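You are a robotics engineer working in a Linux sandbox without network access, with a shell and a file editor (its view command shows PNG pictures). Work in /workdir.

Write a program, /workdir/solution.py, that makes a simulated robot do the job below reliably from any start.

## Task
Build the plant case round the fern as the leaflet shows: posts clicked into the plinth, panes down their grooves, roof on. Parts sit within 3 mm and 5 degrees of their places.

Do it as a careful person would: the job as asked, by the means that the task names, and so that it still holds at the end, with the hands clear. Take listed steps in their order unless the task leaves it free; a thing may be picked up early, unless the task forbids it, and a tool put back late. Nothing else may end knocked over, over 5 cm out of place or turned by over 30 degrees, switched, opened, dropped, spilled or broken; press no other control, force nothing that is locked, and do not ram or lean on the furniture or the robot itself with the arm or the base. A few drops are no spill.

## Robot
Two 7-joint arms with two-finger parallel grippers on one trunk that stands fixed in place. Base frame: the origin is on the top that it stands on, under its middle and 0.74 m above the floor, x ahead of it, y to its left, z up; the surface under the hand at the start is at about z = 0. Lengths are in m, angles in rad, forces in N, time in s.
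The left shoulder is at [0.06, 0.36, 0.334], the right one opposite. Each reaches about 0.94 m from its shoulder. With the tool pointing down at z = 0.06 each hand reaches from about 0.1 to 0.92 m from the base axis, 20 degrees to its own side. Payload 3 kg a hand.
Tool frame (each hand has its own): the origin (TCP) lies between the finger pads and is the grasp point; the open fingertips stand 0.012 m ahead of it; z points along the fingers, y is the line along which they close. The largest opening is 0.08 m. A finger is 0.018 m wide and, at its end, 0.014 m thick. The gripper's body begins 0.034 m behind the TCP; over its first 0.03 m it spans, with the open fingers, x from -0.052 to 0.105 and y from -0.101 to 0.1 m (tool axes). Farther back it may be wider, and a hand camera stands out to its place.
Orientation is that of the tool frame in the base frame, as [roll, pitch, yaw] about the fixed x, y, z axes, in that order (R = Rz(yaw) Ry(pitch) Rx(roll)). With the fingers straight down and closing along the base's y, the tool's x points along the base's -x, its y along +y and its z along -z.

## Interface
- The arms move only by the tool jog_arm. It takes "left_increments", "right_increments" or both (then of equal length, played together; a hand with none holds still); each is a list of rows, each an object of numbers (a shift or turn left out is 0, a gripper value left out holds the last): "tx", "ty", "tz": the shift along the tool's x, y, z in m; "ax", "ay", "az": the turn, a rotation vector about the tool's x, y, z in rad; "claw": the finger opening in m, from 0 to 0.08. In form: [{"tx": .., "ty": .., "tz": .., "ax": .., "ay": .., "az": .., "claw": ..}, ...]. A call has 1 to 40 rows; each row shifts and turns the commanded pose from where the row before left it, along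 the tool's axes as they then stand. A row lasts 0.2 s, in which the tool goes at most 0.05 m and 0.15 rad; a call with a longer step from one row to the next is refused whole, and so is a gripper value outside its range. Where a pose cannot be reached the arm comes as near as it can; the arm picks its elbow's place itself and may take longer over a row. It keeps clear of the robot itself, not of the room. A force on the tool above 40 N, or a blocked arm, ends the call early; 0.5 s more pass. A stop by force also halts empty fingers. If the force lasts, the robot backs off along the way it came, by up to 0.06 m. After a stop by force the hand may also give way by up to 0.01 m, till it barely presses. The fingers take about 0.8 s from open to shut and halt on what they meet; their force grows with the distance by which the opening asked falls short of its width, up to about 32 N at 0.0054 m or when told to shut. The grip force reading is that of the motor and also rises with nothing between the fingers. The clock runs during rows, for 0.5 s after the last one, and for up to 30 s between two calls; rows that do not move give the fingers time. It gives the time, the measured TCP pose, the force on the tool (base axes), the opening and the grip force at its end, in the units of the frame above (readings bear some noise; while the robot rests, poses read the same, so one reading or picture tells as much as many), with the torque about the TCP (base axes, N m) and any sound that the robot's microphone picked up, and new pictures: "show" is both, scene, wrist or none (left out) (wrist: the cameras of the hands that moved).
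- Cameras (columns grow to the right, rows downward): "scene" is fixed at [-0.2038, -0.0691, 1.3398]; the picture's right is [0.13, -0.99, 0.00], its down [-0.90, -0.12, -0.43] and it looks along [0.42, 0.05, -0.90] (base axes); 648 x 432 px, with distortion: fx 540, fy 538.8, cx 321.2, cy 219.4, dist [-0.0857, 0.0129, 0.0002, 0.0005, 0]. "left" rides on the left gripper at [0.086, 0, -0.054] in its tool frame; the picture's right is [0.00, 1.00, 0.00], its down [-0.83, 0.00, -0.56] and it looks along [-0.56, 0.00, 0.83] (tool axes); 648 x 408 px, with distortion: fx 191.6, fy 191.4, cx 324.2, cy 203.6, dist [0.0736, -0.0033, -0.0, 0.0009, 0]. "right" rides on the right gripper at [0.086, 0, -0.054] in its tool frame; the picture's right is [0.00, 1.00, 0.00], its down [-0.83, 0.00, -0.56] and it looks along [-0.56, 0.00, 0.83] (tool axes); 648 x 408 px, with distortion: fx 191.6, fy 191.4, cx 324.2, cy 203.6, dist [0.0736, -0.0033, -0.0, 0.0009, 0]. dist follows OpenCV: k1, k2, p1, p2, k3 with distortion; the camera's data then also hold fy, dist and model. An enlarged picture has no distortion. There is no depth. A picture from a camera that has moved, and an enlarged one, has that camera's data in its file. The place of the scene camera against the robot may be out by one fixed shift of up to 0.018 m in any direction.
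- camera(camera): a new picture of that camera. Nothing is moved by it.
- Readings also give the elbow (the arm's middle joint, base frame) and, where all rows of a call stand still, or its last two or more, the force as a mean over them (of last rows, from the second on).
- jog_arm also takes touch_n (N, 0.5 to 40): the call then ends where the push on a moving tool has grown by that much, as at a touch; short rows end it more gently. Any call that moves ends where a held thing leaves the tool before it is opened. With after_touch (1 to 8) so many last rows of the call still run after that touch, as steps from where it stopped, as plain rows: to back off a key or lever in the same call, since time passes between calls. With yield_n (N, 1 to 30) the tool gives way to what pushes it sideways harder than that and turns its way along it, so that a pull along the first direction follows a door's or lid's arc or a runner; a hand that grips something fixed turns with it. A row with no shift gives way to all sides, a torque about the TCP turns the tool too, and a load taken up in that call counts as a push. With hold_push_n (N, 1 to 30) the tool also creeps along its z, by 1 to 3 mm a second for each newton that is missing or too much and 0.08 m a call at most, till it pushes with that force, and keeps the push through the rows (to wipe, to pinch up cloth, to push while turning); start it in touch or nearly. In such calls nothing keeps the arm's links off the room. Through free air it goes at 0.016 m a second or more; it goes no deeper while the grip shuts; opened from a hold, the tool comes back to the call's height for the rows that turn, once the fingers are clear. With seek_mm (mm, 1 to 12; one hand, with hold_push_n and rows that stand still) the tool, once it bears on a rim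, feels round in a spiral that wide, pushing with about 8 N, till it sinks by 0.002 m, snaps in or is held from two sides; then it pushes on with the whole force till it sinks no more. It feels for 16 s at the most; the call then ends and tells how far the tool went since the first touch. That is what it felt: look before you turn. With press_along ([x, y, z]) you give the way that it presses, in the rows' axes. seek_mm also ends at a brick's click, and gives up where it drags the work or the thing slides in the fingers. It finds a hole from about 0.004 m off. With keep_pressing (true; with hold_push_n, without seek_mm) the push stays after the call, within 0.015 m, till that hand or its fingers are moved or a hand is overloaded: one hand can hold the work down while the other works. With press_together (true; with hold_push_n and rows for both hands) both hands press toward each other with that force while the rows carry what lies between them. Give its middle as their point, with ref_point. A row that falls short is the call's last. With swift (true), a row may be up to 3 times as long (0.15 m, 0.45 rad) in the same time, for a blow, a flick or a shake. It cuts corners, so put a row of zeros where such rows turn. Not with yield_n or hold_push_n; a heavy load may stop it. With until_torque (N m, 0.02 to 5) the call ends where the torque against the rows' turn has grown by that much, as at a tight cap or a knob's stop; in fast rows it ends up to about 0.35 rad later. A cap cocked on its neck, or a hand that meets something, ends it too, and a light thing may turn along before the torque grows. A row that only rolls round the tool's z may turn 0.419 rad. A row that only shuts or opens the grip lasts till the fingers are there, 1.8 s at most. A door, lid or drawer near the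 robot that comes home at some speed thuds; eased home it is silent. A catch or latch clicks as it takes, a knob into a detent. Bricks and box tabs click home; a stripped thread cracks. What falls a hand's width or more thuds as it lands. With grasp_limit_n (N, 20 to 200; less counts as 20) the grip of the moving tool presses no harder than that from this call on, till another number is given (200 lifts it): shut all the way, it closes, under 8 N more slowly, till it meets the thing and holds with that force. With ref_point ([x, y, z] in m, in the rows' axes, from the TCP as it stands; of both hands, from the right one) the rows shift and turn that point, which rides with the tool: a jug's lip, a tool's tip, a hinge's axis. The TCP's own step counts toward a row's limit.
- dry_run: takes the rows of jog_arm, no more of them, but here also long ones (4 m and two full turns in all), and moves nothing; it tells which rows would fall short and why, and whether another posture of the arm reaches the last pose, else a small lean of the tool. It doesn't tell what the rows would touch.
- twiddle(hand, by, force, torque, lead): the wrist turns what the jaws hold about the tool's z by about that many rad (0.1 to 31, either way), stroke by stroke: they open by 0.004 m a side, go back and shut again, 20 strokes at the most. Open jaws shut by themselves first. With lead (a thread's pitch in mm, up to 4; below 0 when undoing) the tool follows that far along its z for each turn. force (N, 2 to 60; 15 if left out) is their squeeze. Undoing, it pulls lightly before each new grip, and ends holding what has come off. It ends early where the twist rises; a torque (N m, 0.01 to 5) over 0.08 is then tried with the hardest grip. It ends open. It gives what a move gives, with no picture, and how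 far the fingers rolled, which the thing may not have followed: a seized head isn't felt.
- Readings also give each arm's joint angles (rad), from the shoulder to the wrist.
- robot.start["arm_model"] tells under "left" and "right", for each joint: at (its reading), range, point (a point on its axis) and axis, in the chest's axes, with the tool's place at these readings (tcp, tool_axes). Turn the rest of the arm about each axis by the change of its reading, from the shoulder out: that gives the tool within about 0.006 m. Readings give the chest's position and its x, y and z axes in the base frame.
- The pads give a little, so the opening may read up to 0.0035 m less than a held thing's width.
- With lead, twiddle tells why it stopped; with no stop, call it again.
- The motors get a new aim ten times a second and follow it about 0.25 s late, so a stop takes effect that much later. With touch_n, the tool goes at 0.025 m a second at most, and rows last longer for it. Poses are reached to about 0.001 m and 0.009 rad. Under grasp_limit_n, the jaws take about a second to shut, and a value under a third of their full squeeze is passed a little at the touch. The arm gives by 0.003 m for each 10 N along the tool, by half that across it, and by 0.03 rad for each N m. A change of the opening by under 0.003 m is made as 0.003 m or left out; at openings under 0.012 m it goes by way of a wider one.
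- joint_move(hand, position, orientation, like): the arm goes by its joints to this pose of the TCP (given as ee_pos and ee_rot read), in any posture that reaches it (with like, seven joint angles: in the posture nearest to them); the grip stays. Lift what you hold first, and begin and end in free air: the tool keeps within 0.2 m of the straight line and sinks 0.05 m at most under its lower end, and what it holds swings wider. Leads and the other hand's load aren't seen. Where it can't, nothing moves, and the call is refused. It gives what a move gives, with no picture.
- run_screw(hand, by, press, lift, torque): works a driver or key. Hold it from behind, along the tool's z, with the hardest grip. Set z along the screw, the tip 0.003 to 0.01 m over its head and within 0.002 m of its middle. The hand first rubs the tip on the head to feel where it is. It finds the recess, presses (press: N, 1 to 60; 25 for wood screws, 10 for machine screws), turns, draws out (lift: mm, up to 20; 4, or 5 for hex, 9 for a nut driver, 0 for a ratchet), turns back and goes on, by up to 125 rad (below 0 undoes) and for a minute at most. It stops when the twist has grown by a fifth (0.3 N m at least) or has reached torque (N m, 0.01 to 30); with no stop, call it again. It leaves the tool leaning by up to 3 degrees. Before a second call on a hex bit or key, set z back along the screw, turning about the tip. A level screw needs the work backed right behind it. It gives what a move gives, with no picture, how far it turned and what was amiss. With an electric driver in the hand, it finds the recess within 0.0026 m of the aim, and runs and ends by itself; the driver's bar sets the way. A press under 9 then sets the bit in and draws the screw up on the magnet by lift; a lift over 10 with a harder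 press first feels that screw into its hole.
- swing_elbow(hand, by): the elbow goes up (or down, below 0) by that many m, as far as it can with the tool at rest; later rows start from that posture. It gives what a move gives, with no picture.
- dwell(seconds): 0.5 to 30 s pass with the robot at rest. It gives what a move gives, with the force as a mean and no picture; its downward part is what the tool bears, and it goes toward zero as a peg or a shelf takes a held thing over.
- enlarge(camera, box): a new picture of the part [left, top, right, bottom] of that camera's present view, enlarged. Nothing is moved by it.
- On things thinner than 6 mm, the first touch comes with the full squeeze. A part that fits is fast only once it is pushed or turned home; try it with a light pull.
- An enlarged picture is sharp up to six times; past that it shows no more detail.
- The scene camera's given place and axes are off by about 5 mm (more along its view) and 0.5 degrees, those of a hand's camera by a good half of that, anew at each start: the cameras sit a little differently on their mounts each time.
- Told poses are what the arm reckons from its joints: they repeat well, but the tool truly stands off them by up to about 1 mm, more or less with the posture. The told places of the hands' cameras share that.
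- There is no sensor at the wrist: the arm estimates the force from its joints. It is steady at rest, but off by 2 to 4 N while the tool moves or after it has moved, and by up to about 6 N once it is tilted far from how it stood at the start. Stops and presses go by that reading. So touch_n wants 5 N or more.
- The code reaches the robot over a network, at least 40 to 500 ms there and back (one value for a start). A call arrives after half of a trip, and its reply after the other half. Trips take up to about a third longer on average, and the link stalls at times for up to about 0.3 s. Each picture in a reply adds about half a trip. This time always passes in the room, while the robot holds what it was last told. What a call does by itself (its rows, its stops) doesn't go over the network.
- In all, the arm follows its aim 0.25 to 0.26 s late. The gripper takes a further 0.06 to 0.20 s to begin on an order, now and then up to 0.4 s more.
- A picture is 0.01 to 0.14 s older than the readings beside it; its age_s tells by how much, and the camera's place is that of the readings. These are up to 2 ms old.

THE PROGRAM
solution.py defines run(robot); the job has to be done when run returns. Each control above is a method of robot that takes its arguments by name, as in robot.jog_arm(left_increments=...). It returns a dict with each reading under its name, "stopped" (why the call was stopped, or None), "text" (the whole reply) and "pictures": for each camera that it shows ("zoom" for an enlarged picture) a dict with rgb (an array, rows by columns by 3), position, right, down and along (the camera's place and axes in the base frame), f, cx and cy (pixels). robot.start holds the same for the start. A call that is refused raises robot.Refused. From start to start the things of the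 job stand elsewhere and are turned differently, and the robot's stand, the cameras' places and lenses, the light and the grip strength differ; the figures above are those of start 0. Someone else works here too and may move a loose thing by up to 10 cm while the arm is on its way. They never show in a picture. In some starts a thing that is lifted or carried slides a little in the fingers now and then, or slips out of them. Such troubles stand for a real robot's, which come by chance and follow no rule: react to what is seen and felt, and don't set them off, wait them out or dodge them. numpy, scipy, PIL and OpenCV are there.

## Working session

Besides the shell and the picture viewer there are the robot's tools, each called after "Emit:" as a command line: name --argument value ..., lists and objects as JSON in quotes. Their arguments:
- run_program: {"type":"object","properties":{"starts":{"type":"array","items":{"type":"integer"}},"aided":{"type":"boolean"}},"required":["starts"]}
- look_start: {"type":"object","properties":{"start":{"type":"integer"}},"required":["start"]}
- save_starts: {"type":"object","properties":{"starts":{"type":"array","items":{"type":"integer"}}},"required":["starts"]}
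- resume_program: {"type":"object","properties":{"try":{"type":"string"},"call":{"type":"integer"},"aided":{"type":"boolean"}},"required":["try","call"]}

Start 0 reads:
t: 0.0
left_ee_pos: [0.5771, 0.2615, 0.3341]
left_ee_rot: [3.141, 0.0, -3.142]
left_contact_force: [0.0, 0.0, 0.0]
left_moment: [0.0, 0.0, 0.0]
left_opening: 0.0799
left_finger_force: 0.1
left_joint angles: [0.086, -0.063, 0.101, 2.138, 0.007, 1.066, 0.183]
left_elbow: [0.1211, 0.3458, 0.6549]
right_ee_pos: [0.5328, -0.2083, 0.2967]
right_ee_rot: [3.141, 0.0, -3.142]
right_contact_force: [0.0, 0.0, 0.0]
right_moment: [0.0, 0.0, 0.0]
right_opening: 0.0799
right_finger_force: 0.0
right_joint angles: [0.215, -0.112, 0.094, 2.295, 0.012, 0.958, 0.302]
right_elbow: [0.1039, -0.3429, 0.657]
chest position: [-0.0001, 0.0001, 0.3339]
chest axes: [[1.0, 0.0004, 0.0], [-0.0004, 1.0, 0.0], [0.0, 0.0, 1.0]]
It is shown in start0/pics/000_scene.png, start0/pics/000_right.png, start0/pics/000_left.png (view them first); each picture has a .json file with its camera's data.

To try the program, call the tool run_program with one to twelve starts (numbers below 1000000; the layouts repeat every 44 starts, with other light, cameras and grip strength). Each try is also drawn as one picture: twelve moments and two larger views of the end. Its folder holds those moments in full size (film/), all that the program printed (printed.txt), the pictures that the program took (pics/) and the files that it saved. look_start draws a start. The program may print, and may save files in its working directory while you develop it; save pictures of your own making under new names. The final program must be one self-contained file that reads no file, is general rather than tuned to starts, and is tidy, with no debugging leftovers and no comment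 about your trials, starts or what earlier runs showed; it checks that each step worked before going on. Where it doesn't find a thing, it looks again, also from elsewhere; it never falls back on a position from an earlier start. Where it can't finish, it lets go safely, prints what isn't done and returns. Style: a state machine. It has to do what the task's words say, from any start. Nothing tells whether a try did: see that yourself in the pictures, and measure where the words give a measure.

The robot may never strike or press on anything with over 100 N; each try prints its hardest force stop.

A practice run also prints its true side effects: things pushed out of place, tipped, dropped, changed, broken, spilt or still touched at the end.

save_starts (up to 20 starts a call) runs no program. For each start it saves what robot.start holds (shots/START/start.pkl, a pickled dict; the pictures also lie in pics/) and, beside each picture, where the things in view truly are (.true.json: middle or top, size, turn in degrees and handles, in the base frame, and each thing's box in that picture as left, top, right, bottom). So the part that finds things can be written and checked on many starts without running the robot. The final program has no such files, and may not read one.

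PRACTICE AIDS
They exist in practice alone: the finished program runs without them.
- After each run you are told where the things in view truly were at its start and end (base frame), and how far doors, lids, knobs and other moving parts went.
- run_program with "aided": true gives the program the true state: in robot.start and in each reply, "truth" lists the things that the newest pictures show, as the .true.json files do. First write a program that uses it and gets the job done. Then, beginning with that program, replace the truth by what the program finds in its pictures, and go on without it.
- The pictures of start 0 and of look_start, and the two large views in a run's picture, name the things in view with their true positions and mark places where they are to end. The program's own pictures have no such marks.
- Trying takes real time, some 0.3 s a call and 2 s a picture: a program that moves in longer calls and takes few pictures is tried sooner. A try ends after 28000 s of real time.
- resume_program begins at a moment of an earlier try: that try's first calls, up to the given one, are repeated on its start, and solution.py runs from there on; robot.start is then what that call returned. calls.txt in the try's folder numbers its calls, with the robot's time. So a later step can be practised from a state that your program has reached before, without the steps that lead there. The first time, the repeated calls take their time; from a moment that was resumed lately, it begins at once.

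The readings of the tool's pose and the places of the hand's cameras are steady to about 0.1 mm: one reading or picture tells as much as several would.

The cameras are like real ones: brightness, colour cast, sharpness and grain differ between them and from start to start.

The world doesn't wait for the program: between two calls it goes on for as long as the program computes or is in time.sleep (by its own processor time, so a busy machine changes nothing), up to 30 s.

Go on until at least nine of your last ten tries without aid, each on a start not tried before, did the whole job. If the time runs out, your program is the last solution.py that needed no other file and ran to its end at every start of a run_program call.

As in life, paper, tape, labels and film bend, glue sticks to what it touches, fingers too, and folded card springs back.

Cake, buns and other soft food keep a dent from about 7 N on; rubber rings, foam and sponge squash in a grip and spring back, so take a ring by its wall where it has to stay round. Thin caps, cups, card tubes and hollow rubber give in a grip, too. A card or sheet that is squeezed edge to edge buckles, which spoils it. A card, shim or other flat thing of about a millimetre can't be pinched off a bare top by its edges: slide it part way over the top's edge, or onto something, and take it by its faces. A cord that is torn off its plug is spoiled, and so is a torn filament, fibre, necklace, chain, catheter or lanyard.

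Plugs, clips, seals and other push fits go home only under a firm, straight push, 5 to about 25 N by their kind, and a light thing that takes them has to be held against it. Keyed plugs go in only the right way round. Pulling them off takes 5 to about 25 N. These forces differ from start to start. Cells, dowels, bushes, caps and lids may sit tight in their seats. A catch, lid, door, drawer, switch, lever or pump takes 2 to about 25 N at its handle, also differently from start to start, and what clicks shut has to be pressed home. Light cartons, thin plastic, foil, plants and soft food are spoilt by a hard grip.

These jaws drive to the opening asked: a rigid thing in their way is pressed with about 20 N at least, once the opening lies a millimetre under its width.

```bash
cd /workdir; ls -laR . | head -60; cat start0/pics/*.json; nproc; free -g; python3 -V
```

```text
.:
total 16
drwxr-xr-x  4 agent agent 4096 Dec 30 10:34 .
drwxr-xr-x 22 root  root  4096 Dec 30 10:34 ..
drwxr-xr-x  2 agent agent 4096 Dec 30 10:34 pics
drwxr-xr-x  3 agent agent 4096 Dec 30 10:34 start0

./pics:
total 8
drwxr-xr-x 2 agent agent 4096 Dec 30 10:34 .
drwxr-xr-x 4 agent agent 4096 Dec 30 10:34 ..

./start0:
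total 12
drwxr-xr-x 3 agent agent 4096 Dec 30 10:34 .
drwxr-xr-x 4 agent agent 4096 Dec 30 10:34 ..
drwxr-xr-x 2 agent agent 4096 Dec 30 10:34 pics

./start0/pics:
total 1092
drwxr-xr-x 2 agent agent   4096 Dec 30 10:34 .
drwxr-xr-x 3 agent agent   4096 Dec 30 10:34 ..
-rw-r--r-- 1 agent agent    268 Jan  1  1970 000_left.json
-rw-r--r-- 1 agent agent 343470 Jan  1  1970 000_left.png
-rw-r--r-- 1 agent agent    270 Jan  1  1970 000_right.json
-rw-r--r-- 1 agent agent 341688 Jan  1  1970 000_right.png
-rw-r--r-- 1 agent agent    277 Jan  1  1970 000_scene.json
-rw-r--r-- 1 agent agent 408148 Jan  1  1970 000_scene.png
{"position": [0.491, 0.2612, 0.3889], "right": [0.0011, 1.0, 0.002], "down": [0.8279, -0.002, 0.5609], "along": [0.5609, 0.0011, -0.8279], "f": 191.6, "cx": 324.2, "cy": 203.6, "fy": 191.4, "dist": [0.0736, -0.0033, -0.0, 0.0009, 0], "model": "radial", "age_s": 0.018}{"position": [0.4478, -0.2081, 0.35], "right": [0.0015, 1.0, 0.0019], "down": [0.8275, -0.0024, 0.5616], "along": [0.5615, 0.0007, -0.8275], "f": 191.6, "cx": 324.2, "cy": 203.6, "fy": 191.4, "dist": [0.0736, -0.0033, -0.0, 0.0009, 0], "model": "radial", "age_s": 0.018}{"position": [-0.2038, -0.0691, 1.3398], "right": [0.1274, -0.9919, 0.0], "down": [-0.8974, -0.1153, -0.426], "along": [0.4225, 0.0543, -0.9047], "f": 540.0, "cx": 321.2, "cy": 219.4, "fy": 538.8, "dist": [-0.0857, 0.0129, 0.0002, 0.0005, 0], "model": "radial", "age_s": 0.066}2
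               total        used        free      shared  buff/cache   available
Mem:               3           0           3           0           0           3
Swap:              0           0           0
Python 3.13.15
```

View /workdir/start0/pics/000_scene.png

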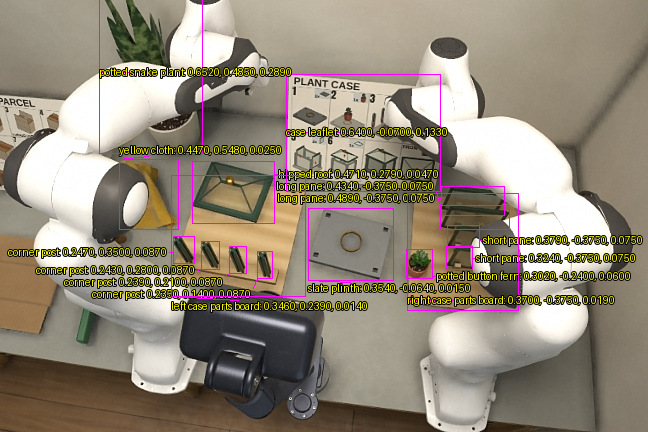

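View /workdir/start0/pics/000_right.png

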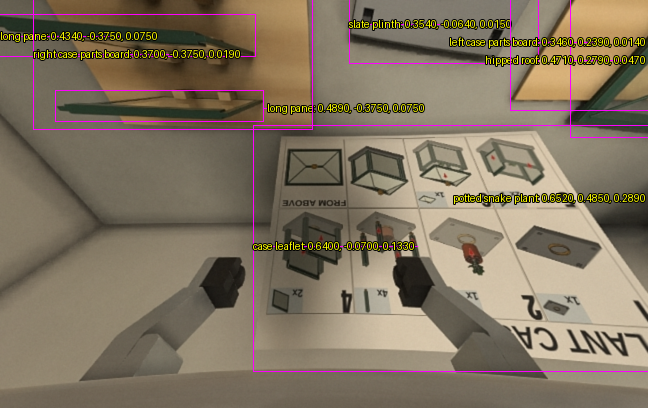

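View /workdir/start0/pics/000_left.png

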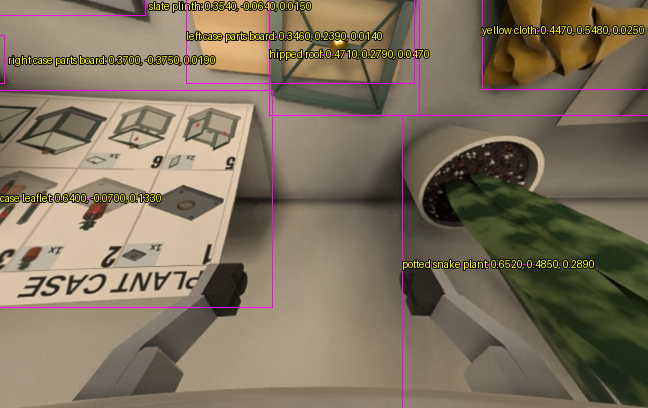

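Emit:
save_starts --starts '[0,1,2,3,4,5,6,7,8,9,10,11,12,13,14,15,16,17,18,19]'

```text
shots/0: start.pkl, pics/000_scene.true.json, pics/000_right.true.json, pics/000_left.true.json
shots/1: start.pkl, pics/000_scene.true.json, pics/000_right.true.json, pics/000_left.true.json
shots/2: start.pkl, pics/000_scene.true.json, pics/000_right.true.json, pics/000_left.true.json
shots/3: start.pkl, pics/000_scene.true.json, pics/000_right.true.json, pics/000_left.true.json
shots/4: start.pkl, pics/000_scene.true.json, pics/000_right.true.json, pics/000_left.true.json
shots/5: start.pkl, pics/000_scene.true.json, pics/000_right.true.json, pics/000_left.true.json
shots/6: start.pkl, pics/000_scene.true.json, pics/000_right.true.json, pics/000_left.true.json
shots/7: start.pkl, pics/000_scene.true.json, pics/000_right.true.json, pics/000_left.true.json
shots/8: start.pkl, pics/000_scene.true.json, pics/000_right.true.json, pics/000_left.true.json
shots/9: start.pkl, pics/000_scene.true.json, pics/000_right.true.json, pics/000_left.true.json
shots/10: start.pkl, pics/000_scene.true.json, pics/000_right.true.json, pics/000_left.true.json
shots/11: start.pkl, pics/000_scene.true.json, pics/000_right.true.json, pics/000_left.true.json
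shots/12: start.pkl, pics/000_scene.true.json, pics/000_right.true.json, pics/000_left.true.json
shots/13: start.pkl, pics/000_scene.true.json, pics/000_right.true.json, pics/000_left.true.json
shots/14: start.pkl, pics/000_scene.true.json, pics/000_right.true.json, pics/000_left.true.json
shots/15: start.pkl, pics/000_scene.true.json, pics/000_right.true.json, pics/000_left.true.json
shots/16: start.pkl, pics/000_scene.true.json, pics/000_right.true.json, pics/000_left.true.json
shots/17: start.pkl, pics/000_scene.true.json, pics/000_right.true.json, pics/000_left.true.json
shots/18: start.pkl, pics/000_scene.true.json, pics/000_right.true.json, pics/000_left.true.json
shots/19: start.pkl, pics/000_scene.true.json, pics/000_right.true.json, pics/000_left.true.json
```

Emit:
look_start --start 1

```text
t: 0.0
left_ee_pos: [0.5254, 0.2566, 0.3557]
left_ee_rot: [-3.142, 0.0, -3.14]
left_contact_force: [0.0, 0.0, 0.0]
left_moment: [0.0, 0.0, 0.0]
left_opening: 0.08
left_finger_force: 0.0
left_joint angles: [0.099, -0.232, 0.112, 2.264, 0.03, 1.108, 0.197]
left_elbow: [0.0659, 0.3498, 0.6599]
right_ee_pos: [0.5134, -0.1712, 0.2865]
right_ee_rot: [-3.141, -0.002, -3.14]
right_contact_force: [0.0, 0.0, 0.0]
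right_moment: [0.0, 0.0, 0.0]
right_opening: 0.08
right_finger_force: 0.1
right_joint angles: [0.01, -0.122, 0.377, 2.327, 0.058, 0.932, 0.351]
right_elbow: [0.0971, -0.3289, 0.6571]
chest position: [-0.0001, 0.0, 0.334]
chest axes: [[1.0, 0.0004, 0.0], [-0.0004, 1.0, 0.0], [0.0, 0.0, 1.0]]
pictures: runs/002_start1/pics/000_scene.png, runs/002_start1/pics/000_right.png, runs/002_start1/pics/000_left.png
```

```bash
cd /workdir; ls shots/0 shots/0/pics; cat shots/0/pics/000_scene.true.json; echo; python3 -c "
import pickle
s=pickle.load(open('shots/0/start.pkl','rb'))
for k,v in s.items():
    if k=='pictures':
        for c,p in v.items():
            print(c,{a:(b if a!='rgb' else b.shape) for a,b in p.items()})
    else: print(k,repr(v))
"; pip list 2>/dev/null
```

```text
shots/0:
pics
start.pkl

shots/0/pics:
000_left.json
000_left.png
000_left.true.json
000_right.json
000_right.png
000_right.true.json
000_scene.json
000_scene.png
000_scene.true.json
{"time_s": 0.0, "things": [{"name": "slate plinth", "centre": [0.354, -0.064, 0.015], "size": [0.194, 0.154, 0.03], "yaw": -98.0, "tilt": 0, "foot_top_z": [0.0, 0.03], "box": [308, 208, 393, 280]}, {"name": "potted button fern", "centre": [0.302, -0.24, 0.06], "size": [0.055, 0.055, 0.101], "yaw": -35.0, "tilt": 0, "foot_top_z": [0.009, 0.11], "box": [406, 249, 432, 278]}, {"name": "long pane", "centre": [0.489, -0.375, 0.075], "size": [0.149, 0.008, 0.131], "yaw": -90.0, "tilt": 1, "foot_top_z": [0.009, 0.14], "box": [441, 186, 504, 215]}, {"name": "short pane", "centre": [0.324, -0.375, 0.075], "size": [0.109, 0.008, 0.131], "yaw": -90.0, "tilt": 1, "foot_top_z": [0.009, 0.14], "box": [446, 246, 472, 269]}, {"name": "short pane", "centre": [0.379, -0.375, 0.075], "size": [0.109, 0.008, 0.131], "yaw": -90.0, "tilt":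 1, "foot_top_z": [0.009, 0.14], "box": [447, 225, 479, 247]}, {"name": "long pane", "centre": [0.434, -0.375, 0.075], "size": [0.149, 0.008, 0.131], "yaw": -90.0, "tilt": 1, "foot_top_z": [0.009, 0.14], "box": [440, 205, 509, 229]}, {"name": "hipped roof", "centre": [0.471, 0.279, 0.047], "size": [0.188, 0.148, 0.076], "yaw": -99.0, "tilt": 0, "foot_top_z": [0.009, 0.085], "handles": [[0.471, 0.279, 0.075]], "box": [192, 161, 274, 223]}, {"name": "corner post", "centre": [0.247, 0.35, 0.087], "size": [0.018, 0.018, 0.15], "yaw": -93.0, "tilt": 0, "foot_top_z": [0.012, 0.162], "box": [173, 236, 194, 263]}, {"name": "corner post", "centre": [0.243, 0.28, 0.087], "size": [0.018, 0.018, 0.15], "yaw": -93.0, "tilt": 0, "foot_top_z": [0.012, 0.162], "box": [201, 241, 219, 269]}, {"name": "corner post", "centre": [0.239, 0.21, 0.087], "size": [0.018, 0.018, 0.15], "yaw": -93.0, "tilt": 0, "foot_top_z": [0.012, 0.162], "box": [229, 246, 246, 273]}, {"name": "corner post", "centre": [0.235, 0.14, 0.087], "size": [0.018, 0.018, 0.15], "yaw": -93.0, "tilt": 0, "foot_top_z": [0.012, 0.162], "box": [257, 251, 272, 278]}, {"name": "case leaflet", "centre": [0.64, -0.07, 0.133], "size": [0.42, 0.193, 0.265], "yaw": -90.0, "tilt": 0, "foot_top_z": [0.0, 0.265], "box": [286, 74, 440, 191]}, {"name": "potted snake plant", "centre": [0.652, 0.485, 0.289], "size": [0.156, 0.171, 0.578], "yaw": 90.0, "tilt": 0, "foot_top_z": [0.0, 0.578], "box": [99, -7, 202, 153]}, {"name": "right case parts board", "centre": [0.37, -0.375, 0.019], "size": [0.3, 0.32, 0.037], "yaw": -90.0, "tilt": 0, "foot_top_z": [0.0, 0.037], "box": [407, 193, 518, 310]}, {"name": "left case parts board", "centre": [0.346, 0.239, 0.014], "size": [0.3, 0.32, 0.027], "yaw": -93.0, "tilt": 0, "foot_top_z": [0.0, 0.027], "box":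 [171, 175, 305, 296]}, {"name": "yellow cloth", "centre": [0.447, 0.548, 0.025], "corners": [[0.334, 0.582, 0.009], [0.366, 0.416, 0.001], [0.522, 0.519, 0.001], [0.506, 0.627, 0.016]], "top_z": 0.077, "own_corners": [[0.515, 0.613, 0.001], [0.461, 0.528, 0.001], [0.366, 0.416, 0.001], [0.409, 0.641, 0.004]], "lies_open": 0.25, "box": [119, 159, 178, 229]}]}
stopped None
text 't: 0.0\nleft_ee_pos: [0.5771, 0.2615, 0.3341]\nleft_ee_rot: [3.141, 0.0, -3.142]\nleft_contact_force: [0.0, 0.0, 0.0]\nleft_moment: [0.0, 0.0, 0.0]\nleft_opening: 0.0799\nleft_finger_force: 0.1\nleft_joint angles: [0.086, -0.063, 0.101, 2.138, 0.007, 1.066, 0.183]\nleft_elbow: [0.1211, 0.3458, 0.6549]\nright_ee_pos: [0.5328, -0.2083, 0.2967]\nright_ee_rot: [3.141, 0.0, -3.142]\nright_contact_force: [0.0, 0.0, 0.0]\nright_moment: [0.0, 0.0, 0.0]\nright_opening: 0.0799\nright_finger_force: 0.0\nright_joint angles: [0.215, -0.112, 0.094, 2.295, 0.012, 0.958, 0.302]\nright_elbow: [0.1039, -0.3429, 0.657]\nchest position: [-0.0001, 0.0001, 0.3339]\nchest axes: [[1.0, 0.0004, 0.0], [-0.0004, 1.0, 0.0], [0.0, 0.0, 1.0]]'
t 0.0
left_ee_pos [0.5771, 0.2615, 0.3341]
left_ee_rot [3.141, 0.0, -3.142]
left_contact_force [0.0, 0.0, 0.0]
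left_moment [0.0, 0.0, 0.0]
left_opening 0.0799
left_finger_force 0.1
left_joint angles [0.086, -0.063, 0.101, 2.138, 0.007, 1.066, 0.183]
left_elbow [0.1211, 0.3458, 0.6549]
right_ee_pos [0.5328, -0.2083, 0.2967]
right_ee_rot [3.141, 0.0, -3.142]
right_contact_force [0.0, 0.0, 0.0]
right_moment [0.0, 0.0, 0.0]
right_opening 0.0799
right_finger_force 0.0
right_joint angles [0.215, -0.112, 0.094, 2.295, 0.012, 0.958, 0.302]
right_elbow [0.1039, -0.3429, 0.657]
chest position [-0.0001, 0.0001, 0.3339]
chest axes [[1.0, 0.0004, 0.0], [-0.0004, 1.0, 0.0], [0.0, 0.0, 1.0]]
scene {'position': array([-0.2038, -0.0691,  1.3398]), 'right': array([ 0.1274, -0.9919,  0.    ]), 'down': array([-0.8974, -0.1153, -0.426 ]), 'along': array([ 0.4225,  0.0543, -0.9047]), 'f': 540.0, 'cx': 321.2, 'cy': 219.4, 'fy': 538.8, 'dist': array([-0.0857,  0.0129,  0.0002,  0.0005,  0.    ]), 'model': 'radial', 'age_s': 0.066, 'rgb': (432, 648, 3)}
right {'position': array([ 0.4478, -0.2081,  0.35  ]), 'right': array([0.0015, 1.    , 0.0019]), 'down': array([ 0.8275, -0.0024,  0.5616]), 'along': array([ 5.615e-01,  7.000e-04, -8.275e-01]), 'f': 191.6, 'cx': 324.2, 'cy': 203.6, 'fy': 191.4, 'dist': array([ 0.0736, -0.0033, -0.    ,  0.0009,  0.    ]), 'model': 'radial', 'age_s': 0.018, 'rgb': (408, 648, 3)}
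left {'position': array([0.491 , 0.2612, 0.3889]), 'right': array([0.0011, 1.    , 0.002 ]), 'down': array([ 0.8279, -0.002 ,  0.5609]), 'along': array([ 0.5609,  0.0011, -0.8279]), 'f': 191.6, 'cx': 324.2, 'cy': 203.6, 'fy': 191.4, 'dist': array([ 0.0736, -0.0033, -0.    ,  0.0009,  0.    ]), 'model': 'radial', 'age_s': 0.018, 'rgb': (408, 648, 3)}
arm_model {'left': {'at': [0.085, -0.06213, 0.10193, 2.13733, 0.00698, 1.06709, 0.18361], 'range': [[-2.86234, 2.86234], [-1.72788, 1.72788], [-2.86234, 2.86234], [0.10472, 3.03687], [-2.86234, 2.86234], [-0.57596, 3.12414], [-3.64774, 2.07694]], 'point': [[0.06, 0.36, 0.0], [0.06, 0.36, 0.0], [0.0404, 0.3617, 0.3154], [0.1213, 0.3463, 0.3205], [0.491, 0.2772, 0.2071], [0.491, 0.2772, 0.2071], [0.5774, 0.2612, 0.1]], 'axis': [[0.0, 0.0, -1.0], [0.0849, 0.9964, 0.0], [0.0619, -0.0053, -0.9981], [0.1857, 0.9826, 0.0063], [-0.8607, 0.1596, 0.4835], [0.1824, 0.9832, 0.0002], [0.0009, -0.0004, 1.0]], 'slides': [False, False, False, False, False, False, False], 'tcp': [0.5773, 0.2612, 0.0], 'tool_axes': [[-1.0, -0.0002, 0.0009], [-0.0002, 1.0, 0.0004], [-0.0009, 0.0004, -1.0]]}, 'right': {'at': [0.21537, -0.11205, 0.09338, 2.29546, 0.01292, 0.95766, 0.30124], 'range': [[-2.86234, 2.86234], [-1.72788, 1.72788], [-2.86234, 2.86234], [0.10472, 3.03687], [-2.86234, 2.86234], [-0.57596, 3.12414], [-3.64774, 2.07694]], 'point': [[0.06, -0.36, 0.0], [0.06, -0.36, 0.0], [0.0255, -0.3675, 0.3141], [0.1036, -0.3426, 0.3232], [0.4486, -0.2344, 0.1698], [0.4486, -0.2344, 0.1698], [0.5326, -0.2083, 0.0628]], 'axis': [[0.0, 0.0, 1.0], [-0.2138, 0.9769, 0.0], [-0.1092, -0.0239, 0.9937], [-0.3034, 0.9528, -0.0104], [0.7811, 0.2424, -0.5754], [-0.2963, 0.9551, 0.0001], [0.0, 0.0001, -1.0]], 'slides': [False, False, False, False, False, False, False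], 'tcp': [0.5326, -0.2083, -0.0372], 'tool_axes': [[-1.0, 0.0003, 0.0], [0.0003, 1.0, 0.0001], [0.0, 0.0001, -1.0]]}}
```

View /workdir/runs/002_start1/pics/000_scene.png

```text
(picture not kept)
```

```bash
cd /workdir; mkdir -p tools view; cat > tools/summ.py <<'E'
import json,sys,pickle,numpy as np
for i in map(int,sys.argv[1:]):
    s=pickle.load(open(f'shots/{i}/start.pkl','rb'))
    th={}
    allt=[]
    for c in ['scene','left','right']:
        for t in json.load(open(f'shots/{i}/pics/000_{c}.true.json'))['things']:
            key=(t['name'],tuple(t['centre']))
            if key not in th: th[key]=t
    p=s['pictures']['scene']
    print('==',i,'cam',p['position'],p['along'],p['f'],p['rgb'].shape, 'handf',s['pictures']['left']['f'],s['pictures']['left']['rgb'].shape,s['left_ee_pos'],s['right_ee_pos'])
    for k,t in sorted(th.items()):
        print('  ',t['name'],t['centre'],t.get('size'),t.get('yaw'),t.get('tilt'))
E
python3 tools/summ.py 0 1 2 3 4 5 6 7 8 9
cat > tools/mont.py <<'E'
import sys,cv2,numpy as np
out=sys.argv[1]; cols=int(sys.argv[2]); fs=sys.argv[3:]
ims=[cv2.imread(f) for f in fs]
h=max(i.shape[0] for i in ims); w=max(i.shape[1] for i in ims)
rows=(len(ims)+cols-1)//cols
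M=np.zeros((rows*h,cols*w,3),np.uint8)
for k,i in enumerate(ims):
    M[k//cols*h:k//cols*h+i.shape[0],k%cols*w:k%cols*w+i.shape[1]]=i
    cv2.putText(M,fs[k][-28:],(k%cols*w+4,k//cols*h+14),0,0.45,(0,255,255),1)
cv2.imwrite(out,M)
E
python3 tools/mont.py view/m1.png 3 shots/{0,1,2,3,4,5,6,7,8}/pics/000_scene.png
```

```text
== 0 cam [-0.2038 -0.0691  1.3398] [ 0.4225  0.0543 -0.9047] 540.0 (432, 648, 3) handf 191.6 (408, 648, 3) [0.5771, 0.2615, 0.3341] [0.5328, -0.2083, 0.2967]
   case leaflet [0.64, -0.07, 0.133] [0.42, 0.193, 0.265] -90.0 0
   corner post [0.235, 0.14, 0.087] [0.018, 0.018, 0.15] -93.0 0
   corner post [0.239, 0.21, 0.087] [0.018, 0.018, 0.15] -93.0 0
   corner post [0.243, 0.28, 0.087] [0.018, 0.018, 0.15] -93.0 0
   corner post [0.247, 0.35, 0.087] [0.018, 0.018, 0.15] -93.0 0
   hipped roof [0.471, 0.279, 0.047] [0.188, 0.148, 0.076] -99.0 0
   left case parts board [0.346, 0.239, 0.014] [0.3, 0.32, 0.027] -93.0 0
   long pane [0.434, -0.375, 0.075] [0.149, 0.008, 0.131] -90.0 1
   long pane [0.489, -0.375, 0.075] [0.149, 0.008, 0.131] -90.0 1
   potted button fern [0.302, -0.24, 0.06] [0.055, 0.055, 0.101] -35.0 0
   potted snake plant [0.652, 0.485, 0.289] [0.156, 0.171, 0.578] 90.0 0
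   right case parts board [0.37, -0.375, 0.019] [0.3, 0.32, 0.037] -90.0 0
   short pane [0.324, -0.375, 0.075] [0.109, 0.008, 0.131] -90.0 1
   short pane [0.379, -0.375, 0.075] [0.109, 0.008, 0.131] -90.0 1
   slate plinth [0.354, -0.064, 0.015] [0.194, 0.154, 0.03] -98.0 0
   yellow cloth [0.447, 0.548, 0.025] None None None
== 1 cam [0.0975 0.0052 1.0756] [ 0.2324  0.0052 -0.9726] 540.0 (432, 648, 3) handf 191.6 (408, 648, 3) [0.5254, 0.2566, 0.3557] [0.5134, -0.1712, 0.2865]
   case leaflet [0.64, -0.02, 0.133] [0.42, 0.193, 0.265] -90.0 0
   corner post [0.241, 0.184, 0.087] [0.018, 0.018, 0.15] -95.0 0
   corner post [0.247, 0.254, 0.087] [0.018, 0.018, 0.15] -95.0 0
   corner post [0.252, 0.324, 0.087] [0.018, 0.018, 0.15] -95.0 0
   corner post [0.258, 0.394, 0.087] [0.018, 0.018, 0.15] -95.0 0
   hipped roof [0.407, 0.324, 0.047] [0.188, 0.148, 0.076] -18.0 0
   left case parts board [0.354, 0.281, 0.014] [0.3, 0.32, 0.027] -95.0 0
   long pane [0.434, -0.325, 0.075] [0.149, 0.008, 0.131] -90.0 1
   long pane [0.489, -0.325, 0.075] [0.149, 0.008, 0.131] -90.0 1
   potted button fern [0.14, -0.202, 0.027] [0.055, 0.055, 0.101] -103.0 90
   potted snake plant [0.652, 0.535, 0.289] [0.156, 0.171, 0.578] 90.0 0
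   right case parts board [0.37, -0.325, 0.019] [0.3, 0.32, 0.037] -90.0 0
   short pane [0.324, -0.325, 0.075] [0.109, 0.008, 0.131] -90.0 1
   short pane [0.379, -0.325, 0.075] [0.109, 0.008, 0.131] -90.0 1
   slate plinth [0.385, -0.036, 0.015] [0.194, 0.154, 0.03] 32.0 0
== 2 cam [ 0.0438 -0.031   1.057 ] [ 0.3021 -0.0106 -0.9532] 540.0 (432, 648, 3) handf 191.6 (408, 648, 3) [0.592, 0.2655, 0.2604] [0.5256, -0.2112, 0.2631]
   case leaflet [0.644, -0.074, 0.133] [0.42, 0.193, 0.265] -89.0 0
   corner post [0.239, 0.341, 0.087] [0.018, 0.018, 0.15] -85.0 0
   corner post [0.245, 0.271, 0.087] [0.018, 0.018, 0.15] -85.0 0
   corner post [0.252, 0.201, 0.087] [0.018, 0.018, 0.15] -85.0 0
   corner post [0.258, 0.132, 0.087] [0.018, 0.018, 0.15] -85.0 0
   hipped roof [0.358, 0.301, 0.047] [0.188, 0.148, 0.076] -89.0 0
   left case parts board [0.353, 0.246, 0.014] [0.3, 0.32, 0.027] -85.0 0
   long pane [0.434, -0.375, 0.075] [0.149, 0.008, 0.131] -90.0 1
   long pane [0.489, -0.375, 0.075] [0.149, 0.008, 0.131] -90.0 1
   potted button fern [0.234, -0.143, 0.027] [0.055, 0.055, 0.101] 14.0 90
   potted snake plant [0.652, 0.485, 0.289] [0.156, 0.171, 0.578] 90.0 0
   right case parts board [0.37, -0.375, 0.019] [0.3, 0.32, 0.037] -90.0 0
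   short pane [0.324, -0.375, 0.075] [0.109, 0.008, 0.131] -90.0 1
   short pane [0.379, -0.375, 0.075] [0.109, 0.008, 0.131] -90.0 1
   slate plinth [0.355, -0.043, 0.015] [0.194, 0.154, 0.03] 179.0 0
   yellow cloth [0.447, 0.548, 0.025] None None None
== 3 cam [0.0752 0.6791 0.7467] [ 0.2984 -0.6515 -0.6975] 510.5 (432, 648, 3) handf 191.6 (408, 648, 3) [0.5085, 0.163, 0.3043] [0.5118, -0.2052, 0.3439]
   case leaflet [0.64, -0.07, 0.133] [0.42, 0.193, 0.265] -90.0 0
   corner post [0.242, 0.349, 0.087] [0.018, 0.018, 0.15] -88.0 0
   corner post [0.244, 0.279, 0.087] [0.018, 0.018, 0.15] -88.0 0
   corner post [0.246, 0.21, 0.087] [0.018, 0.018, 0.15] -88.0 0
   corner post [0.248, 0.14, 0.087] [0.018, 0.018, 0.15] -88.0 0
   hipped roof [0.416, 0.293, 0.047] [0.188, 0.148, 0.076] -105.0 0
   left case parts board [0.35, 0.248, 0.014] [0.3, 0.32, 0.027] -88.0 0
   long pane [0.433, -0.375, 0.075] [0.149, 0.008, 0.131] -90.0 1
   long pane [0.488, -0.375, 0.075] [0.149, 0.008, 0.131] -90.0 1
   potted button fern [0.248, -0.253, 0.06] [0.055, 0.055, 0.101] 179.0 0
   potted snake plant [0.653, 0.485, 0.289] [0.156, 0.171, 0.578] 90.0 0
   right case parts board [0.37, -0.375, 0.019] [0.3, 0.32, 0.037] -90.0 0
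   short pane [0.323, -0.375, 0.075] [0.109, 0.008, 0.131] -90.0 1
   short pane [0.378, -0.375, 0.075] [0.109, 0.008, 0.131] -90.0 1
   slate plinth [0.302, -0.061, 0.015] [0.194, 0.154, 0.03] -53.0 0
== 4 cam [0.0243 0.722  0.7696] [ 0.3799 -0.5572 -0.7384] 487.8 (432, 648, 3) handf 191.6 (408, 648, 3) [0.5027, 0.4458, 0.2611] [0.5803, -0.0256, 0.3154]
   case leaflet [0.64, 0.08, 0.133] [0.42, 0.193, 0.265] -90.0 0
   corner post [0.257, 0.505, 0.087] [0.018, 0.018, 0.15] -89.0 0
   corner post [0.258, 0.435, 0.087] [0.018, 0.018, 0.15] -89.0 0
   corner post [0.259, 0.365, 0.087] [0.018, 0.018, 0.15] -89.0 0
   corner post [0.26, 0.295, 0.087] [0.018, 0.018, 0.15] -89.0 0
   hipped roof [0.396, 0.32, 0.047] [0.188, 0.148, 0.076] -97.0 0
   left case parts board [0.363, 0.402, 0.014] [0.3, 0.32, 0.027] -89.0 0
   long pane [0.434, -0.225, 0.075] [0.149, 0.008, 0.131] -90.0 1
   long pane [0.489, -0.225, 0.075] [0.149, 0.008, 0.131] -90.0 1
   potted button fern [0.214, -0.196, 0.06] [0.055, 0.055, 0.101] 16.0 0
   potted snake plant [0.652, 0.635, 0.289] [0.156, 0.171, 0.578] 90.0 0
   right case parts board [0.37, -0.225, 0.019] [0.3, 0.32, 0.037] -90.0 0
   short pane [0.324, -0.225, 0.075] [0.109, 0.008, 0.131] -90.0 1
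   short pane [0.379, -0.225, 0.075] [0.109, 0.008, 0.131] -90.0 1
   slate plinth [0.361, 0.068, 0.015] [0.194, 0.154, 0.03] -86.0 0
   yellow cloth [0.447, 0.698, 0.025] None None None
== 5 cam [0.0244 0.6893 0.6989] [ 0.4532 -0.6293 -0.6313] 433.7 (432, 648, 3) handf 191.6 (408, 648, 3) [0.5792, 0.3273, 0.2919] [0.6624, -0.2091, 0.3305]
   case leaflet [0.646, 0.001, 0.133] [0.42, 0.193, 0.265] -90.0 0
   corner post [0.248, 0.178, 0.087] [0.018, 0.018, 0.15] -90.0 0
   corner post [0.248, 0.248, 0.087] [0.018, 0.018, 0.15] -90.0 0
   corner post [0.248, 0.318, 0.087] [0.018, 0.018, 0.15] -90.0 0
   corner post [0.248, 0.388, 0.087] [0.018, 0.018, 0.15] -90.0 0
   hipped roof [0.402, 0.321, 0.047] [0.188, 0.148, 0.076] -126.0 0
   left case parts board [0.353, 0.283, 0.014] [0.3, 0.32, 0.027] -90.0 0
   long pane [0.433, -0.325, 0.075] [0.149, 0.008, 0.131] -90.0 1
   long pane [0.488, -0.325, 0.075] [0.149, 0.008, 0.131] -90.0 1
   potted snake plant [0.653, 0.535, 0.289] [0.156, 0.171, 0.578] 90.0 0
   right case parts board [0.37, -0.325, 0.019] [0.3, 0.32, 0.037] -90.0 0
   short pane [0.323, -0.325, 0.075] [0.109, 0.008, 0.131] -90.0 1
   short pane [0.378, -0.325, 0.075] [0.109, 0.008, 0.131] -90.0 1
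   slate plinth [0.323, -0.029, 0.015] [0.194, 0.154, 0.03] -27.0 0
   yellow cloth [0.448, 0.598, 0.025] None None None
== 6 cam [0.0895 0.1056 1.0475] [ 0.224  -0.1808 -0.9577] 462.9 (432, 648, 3) handf 191.6 (408, 648, 3) [0.5365, 0.1623, 0.2665] [0.6235, -0.3004, 0.2879]
   case leaflet [0.648, -0.089, 0.133] [0.42, 0.193, 0.265] -90.0 0
   corner post [0.238, 0.338, 0.087] [0.018, 0.018, 0.15] -87.0 0
   corner post [0.241, 0.269, 0.087] [0.018, 0.018, 0.15] -87.0 0
   corner post [0.244, 0.199, 0.087] [0.018, 0.018, 0.15] -87.0 0
   corner post [0.248, 0.129, 0.087] [0.018, 0.018, 0.15] -87.0 0
   hipped roof [0.378, 0.175, 0.047] [0.188, 0.148, 0.076] 169.0 0
   left case parts board [0.348, 0.238, 0.014] [0.3, 0.32, 0.027] -87.0 0
   long pane [0.434, -0.375, 0.075] [0.149, 0.008, 0.131] -90.0 1
   long pane [0.489, -0.375, 0.075] [0.149, 0.008, 0.131] -90.0 1
   potted button fern [0.158, -0.23, 0.027] [0.055, 0.055, 0.101] 75.0 92
   potted snake plant [0.652, 0.485, 0.289] [0.156, 0.171, 0.578] 90.0 0
   right case parts board [0.37, -0.375, 0.019] [0.3, 0.32, 0.037] -90.0 0
   short pane [0.324, -0.375, 0.075] [0.109, 0.008, 0.131] -90.0 1
   short pane [0.379, -0.375, 0.075] [0.109, 0.008, 0.131] -90.0 1
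   slate plinth [0.394, -0.068, 0.015] [0.194, 0.154, 0.03] 173.0 0
== 7 cam [0.0953 0.1339 1.0514] [ 0.1942 -0.1792 -0.9645] 447.1 (432, 648, 3) handf 191.6 (408, 648, 3) [0.5469, 0.2335, 0.3217] [0.473, -0.2747, 0.3586]
   case leaflet [0.64, -0.07, 0.133] [0.42, 0.193, 0.265] -90.0 0
   corner post [0.24, 0.138, 0.087] [0.018, 0.018, 0.15] -93.0 0
   corner post [0.243, 0.208, 0.087] [0.018, 0.018, 0.15] -93.0 0
   corner post [0.247, 0.278, 0.087] [0.018, 0.018, 0.15] -93.0 0
   corner post [0.251, 0.348, 0.087] [0.018, 0.018, 0.15] -93.0 0
   hipped roof [0.394, 0.287, 0.047] [0.188, 0.148, 0.076] 1.0 0
   left case parts board [0.35, 0.238, 0.014] [0.3, 0.32, 0.027] -93.0 0
   long pane [0.433, -0.375, 0.075] [0.149, 0.008, 0.131] -90.0 1
   long pane [0.488, -0.375, 0.075] [0.149, 0.008, 0.131] -90.0 1
   potted button fern [0.152, -0.202, 0.027] [0.055, 0.055, 0.101] -90.0 90
   potted snake plant [0.653, 0.485, 0.289] [0.156, 0.171, 0.578] 90.0 0
   right case parts board [0.37, -0.375, 0.019] [0.3, 0.32, 0.037] -90.0 0
   short pane [0.323, -0.375, 0.075] [0.109, 0.008, 0.131] -90.0 1
   short pane [0.378, -0.375, 0.075] [0.109, 0.008, 0.131] -90.0 1
   slate plinth [0.389, -0.081, 0.015] [0.194, 0.154, 0.03] 163.0 0
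   yellow cloth [0.448, 0.548, 0.025] None None None
== 8 cam [0.0251 0.0083 1.0312] [ 0.3058 -0.0016 -0.9521] 540.0 (432, 648, 3) handf 191.6 (408, 648, 3) [0.5665, 0.2167, 0.2673] [0.6363, -0.2011, 0.2685]
   case leaflet [0.64, -0.02, 0.133] [0.42, 0.193, 0.265] -90.0 0
   corner post [0.24, 0.386, 0.087] [0.018, 0.018, 0.15] -87.0 0
   corner post [0.244, 0.316, 0.087] [0.018, 0.018, 0.15] -87.0 0
   corner post [0.248, 0.247, 0.087] [0.018, 0.018, 0.15] -87.0 0
   corner post [0.252, 0.177, 0.087] [0.018, 0.018, 0.15] -87.0 0
   hipped roof [0.398, 0.346, 0.047] [0.188, 0.148, 0.076] 174.0 0
   left case parts board [0.351, 0.287, 0.014] [0.3, 0.32, 0.027] -87.0 0
   long pane [0.433, -0.325, 0.075] [0.149, 0.008, 0.131] -90.0 1
   long pane [0.488, -0.325, 0.075] [0.149, 0.008, 0.131] -90.0 1
   potted button fern [0.117, -0.23, 0.051] [0.055, 0.055, 0.101] 69.0 0
   potted snake plant [0.653, 0.535, 0.289] [0.156, 0.171, 0.578] 90.0 0
   right case parts board [0.37, -0.325, 0.019] [0.3, 0.32, 0.037] -90.0 0
   short pane [0.323, -0.325, 0.075] [0.109, 0.008, 0.131] -90.0 1
   short pane [0.378, -0.325, 0.075] [0.109, 0.008, 0.131] -90.0 1
   slate plinth [0.381, -0.018, 0.015] [0.194, 0.154, 0.03] -64.0 0
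== 9 cam [0.089  0.7146 0.6857] [ 0.3085 -0.7058 -0.6377] 463.1 (432, 648, 3) handf 191.6 (408, 648, 3) [0.5036, 0.2758, 0.262] [0.6216, -0.3004, 0.2669]
   case leaflet [0.642, 0.065, 0.133] [0.42, 0.193, 0.265] -91.0 0
   corner post [0.25, 0.391, 0.087] [0.018, 0.018, 0.15] -88.0 0
   corner post [0.252, 0.321, 0.087] [0.018, 0.018, 0.15] -88.0 0
   corner post [0.254, 0.251, 0.087] [0.018, 0.018, 0.15] -88.0 0
   corner post [0.256, 0.181, 0.087] [0.018, 0.018, 0.15] -88.0 0
   hipped roof [0.391, 0.251, 0.047] [0.188, 0.148, 0.076] -102.0 0
   left case parts board [0.358, 0.289, 0.014] [0.3, 0.32, 0.027] -88.0 0
   long pane [0.434, -0.325, 0.075] [0.149, 0.008, 0.131] -90.0 1
   long pane [0.489, -0.325, 0.075] [0.149, 0.008, 0.131] -90.0 1
   potted button fern [0.247, -0.181, 0.06] [0.055, 0.055, 0.101] 180.0 0
   potted snake plant [0.652, 0.535, 0.289] [0.156, 0.171, 0.578] 90.0 0
   right case parts board [0.37, -0.325, 0.019] [0.3, 0.32, 0.037] -90.0 0
   short pane [0.324, -0.325, 0.075] [0.109, 0.008, 0.131] -90.0 1
   short pane [0.379, -0.325, 0.075] [0.109, 0.008, 0.131] -90.0 1
   slate plinth [0.415, -0.031, 0.015] [0.194, 0.154, 0.03] -99.0 0
   yellow cloth [0.447, 0.598, 0.025] None None None
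```

View /workdir/view/m1.png

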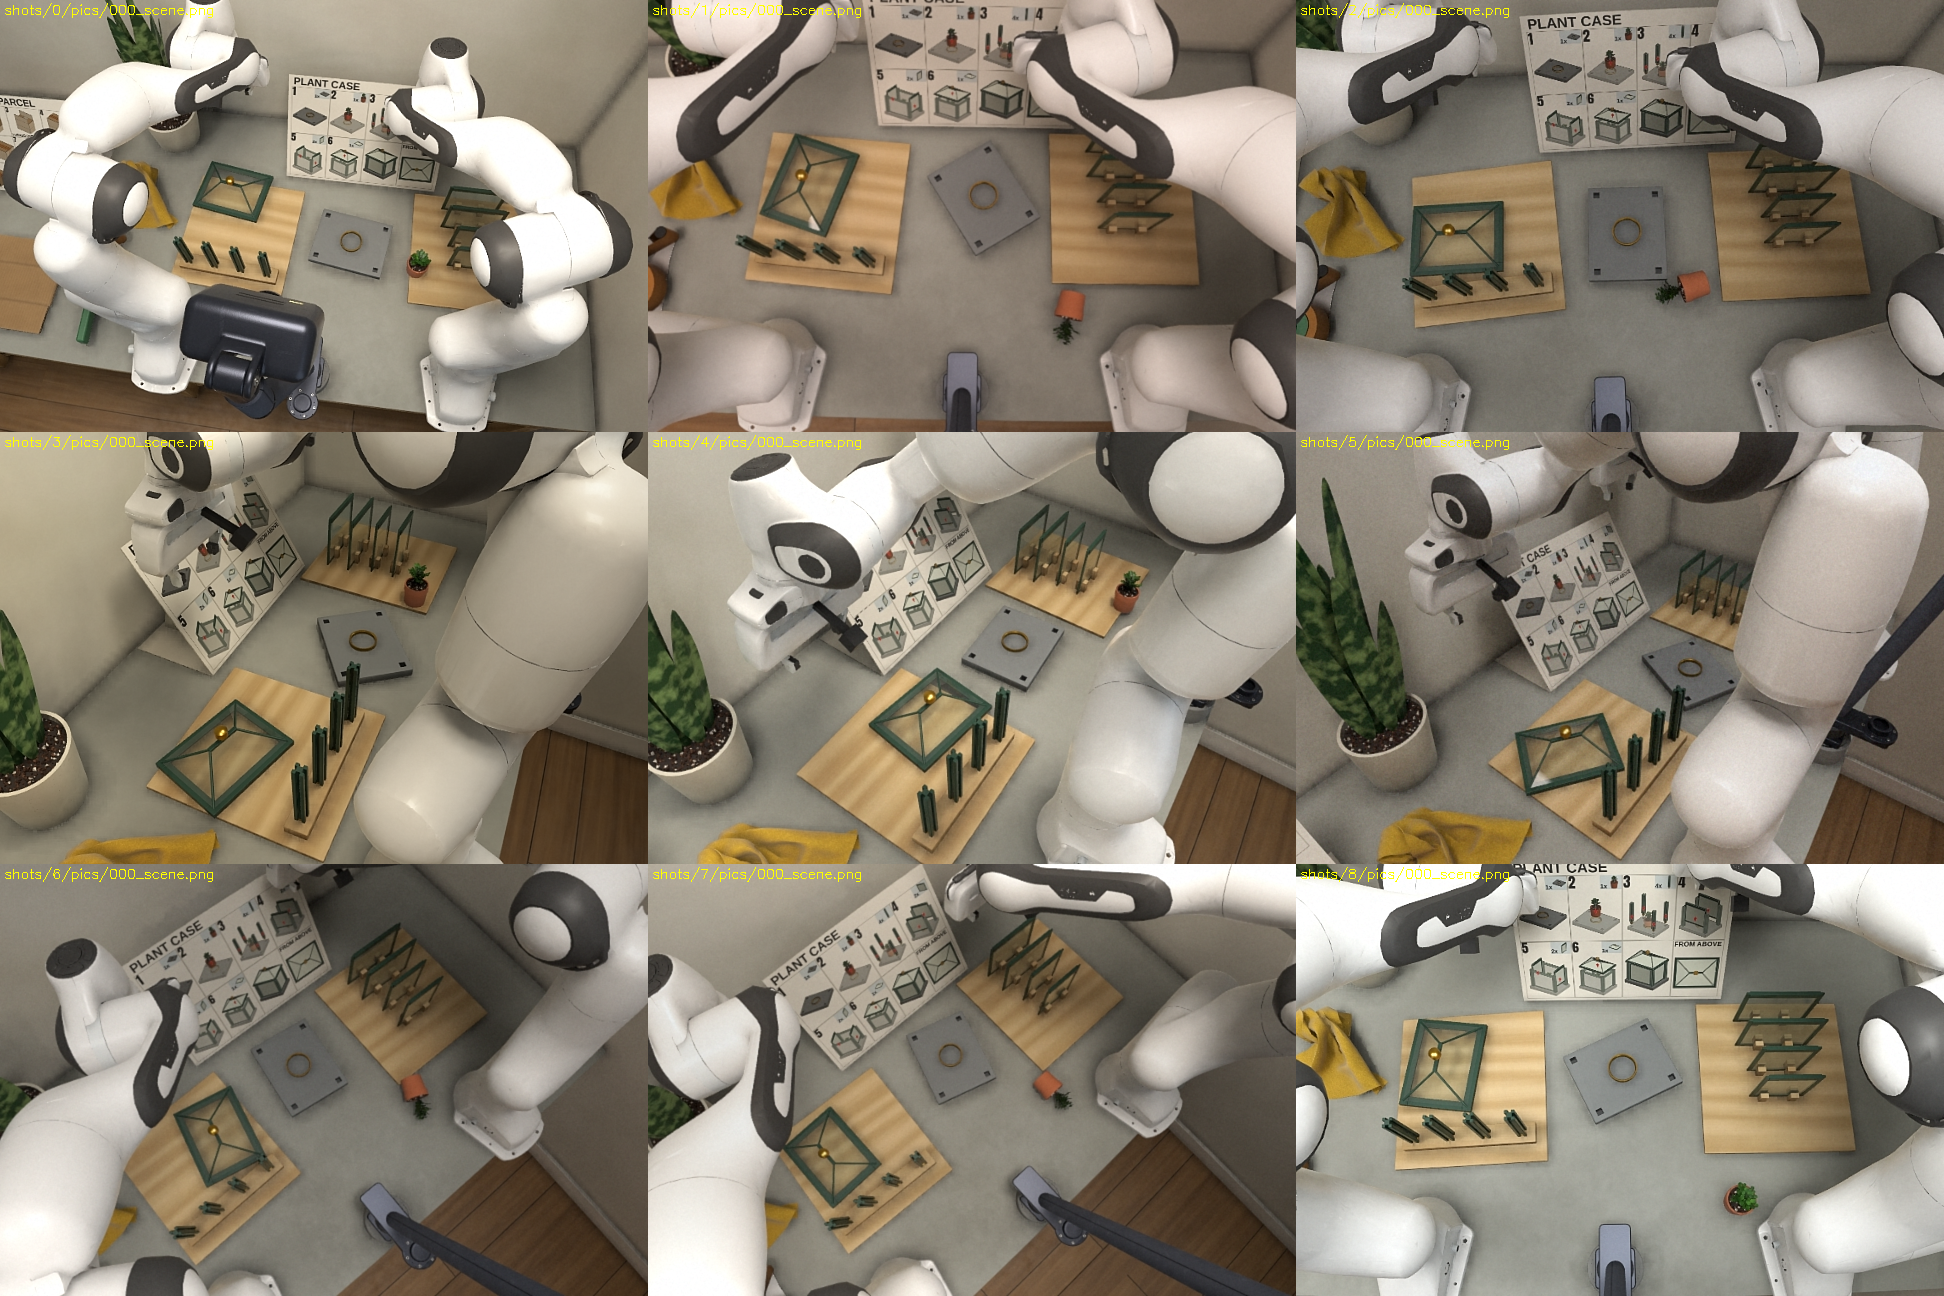

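Emit:
save_starts --starts '[20,21,22,23,24,25,26,27,28,29,30,31,32,33,34,35,36,37,38,39]'

```text
shots/20: start.pkl, pics/000_scene.true.json, pics/000_right.true.json, pics/000_left.true.json
shots/21: start.pkl, pics/000_scene.true.json, pics/000_right.true.json, pics/000_left.true.json
shots/22: start.pkl, pics/000_scene.true.json, pics/000_right.true.json, pics/000_left.true.json
shots/23: start.pkl, pics/000_scene.true.json, pics/000_right.true.json, pics/000_left.true.json
shots/24: start.pkl, pics/000_scene.true.json, pics/000_right.true.json, pics/000_left.true.json
shots/25: start.pkl, pics/000_scene.true.json, pics/000_right.true.json, pics/000_left.true.json
shots/26: start.pkl, pics/000_scene.true.json, pics/000_right.true.json, pics/000_left.true.json
shots/27: start.pkl, pics/000_scene.true.json, pics/000_right.true.json, pics/000_left.true.json
shots/28: start.pkl, pics/000_scene.true.json, pics/000_right.true.json, pics/000_left.true.json
shots/29: start.pkl, pics/000_scene.true.json, pics/000_right.true.json, pics/000_left.true.json
shots/30: start.pkl, pics/000_scene.true.json, pics/000_right.true.json, pics/000_left.true.json
shots/31: start.pkl, pics/000_scene.true.json, pics/000_right.true.json, pics/000_left.true.json
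shots/32: start.pkl, pics/000_scene.true.json, pics/000_right.true.json, pics/000_left.true.json
shots/33: start.pkl, pics/000_scene.true.json, pics/000_right.true.json, pics/000_left.true.json
shots/34: start.pkl, pics/000_scene.true.json, pics/000_right.true.json, pics/000_left.true.json
shots/35: start.pkl, pics/000_scene.true.json, pics/000_right.true.json, pics/000_left.true.json
shots/36: start.pkl, pics/000_scene.true.json, pics/000_right.true.json, pics/000_left.true.json
shots/37: start.pkl, pics/000_scene.true.json, pics/000_right.true.json, pics/000_left.true.json
shots/38: start.pkl, pics/000_scene.true.json, pics/000_right.true.json, pics/000_left.true.json
shots/39: start.pkl, pics/000_scene.true.json, pics/000_right.true.json, pics/000_left.true.json
```

Emit:
save_starts --starts '[40,41,42,43,44,45,46,47,88,89]'

```text
shots/40: start.pkl, pics/000_scene.true.json, pics/000_right.true.json, pics/000_left.true.json
shots/41: start.pkl, pics/000_scene.true.json, pics/000_right.true.json, pics/000_left.true.json
shots/42: start.pkl, pics/000_scene.true.json, pics/000_right.true.json, pics/000_left.true.json
shots/43: start.pkl, pics/000_scene.true.json, pics/000_right.true.json, pics/000_left.true.json
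shots/44: start.pkl, pics/000_scene.true.json, pics/000_right.true.json, pics/000_left.true.json
shots/45: start.pkl, pics/000_scene.true.json, pics/000_right.true.json, pics/000_left.true.json
shots/46: start.pkl, pics/000_scene.true.json, pics/000_right.true.json, pics/000_left.true.json
shots/47: start.pkl, pics/000_scene.true.json, pics/000_right.true.json, pics/000_left.true.json
shots/88: start.pkl, pics/000_scene.true.json, pics/000_right.true.json, pics/000_left.true.json
shots/89: start.pkl, pics/000_scene.true.json, pics/000_right.true.json, pics/000_left.true.json
```

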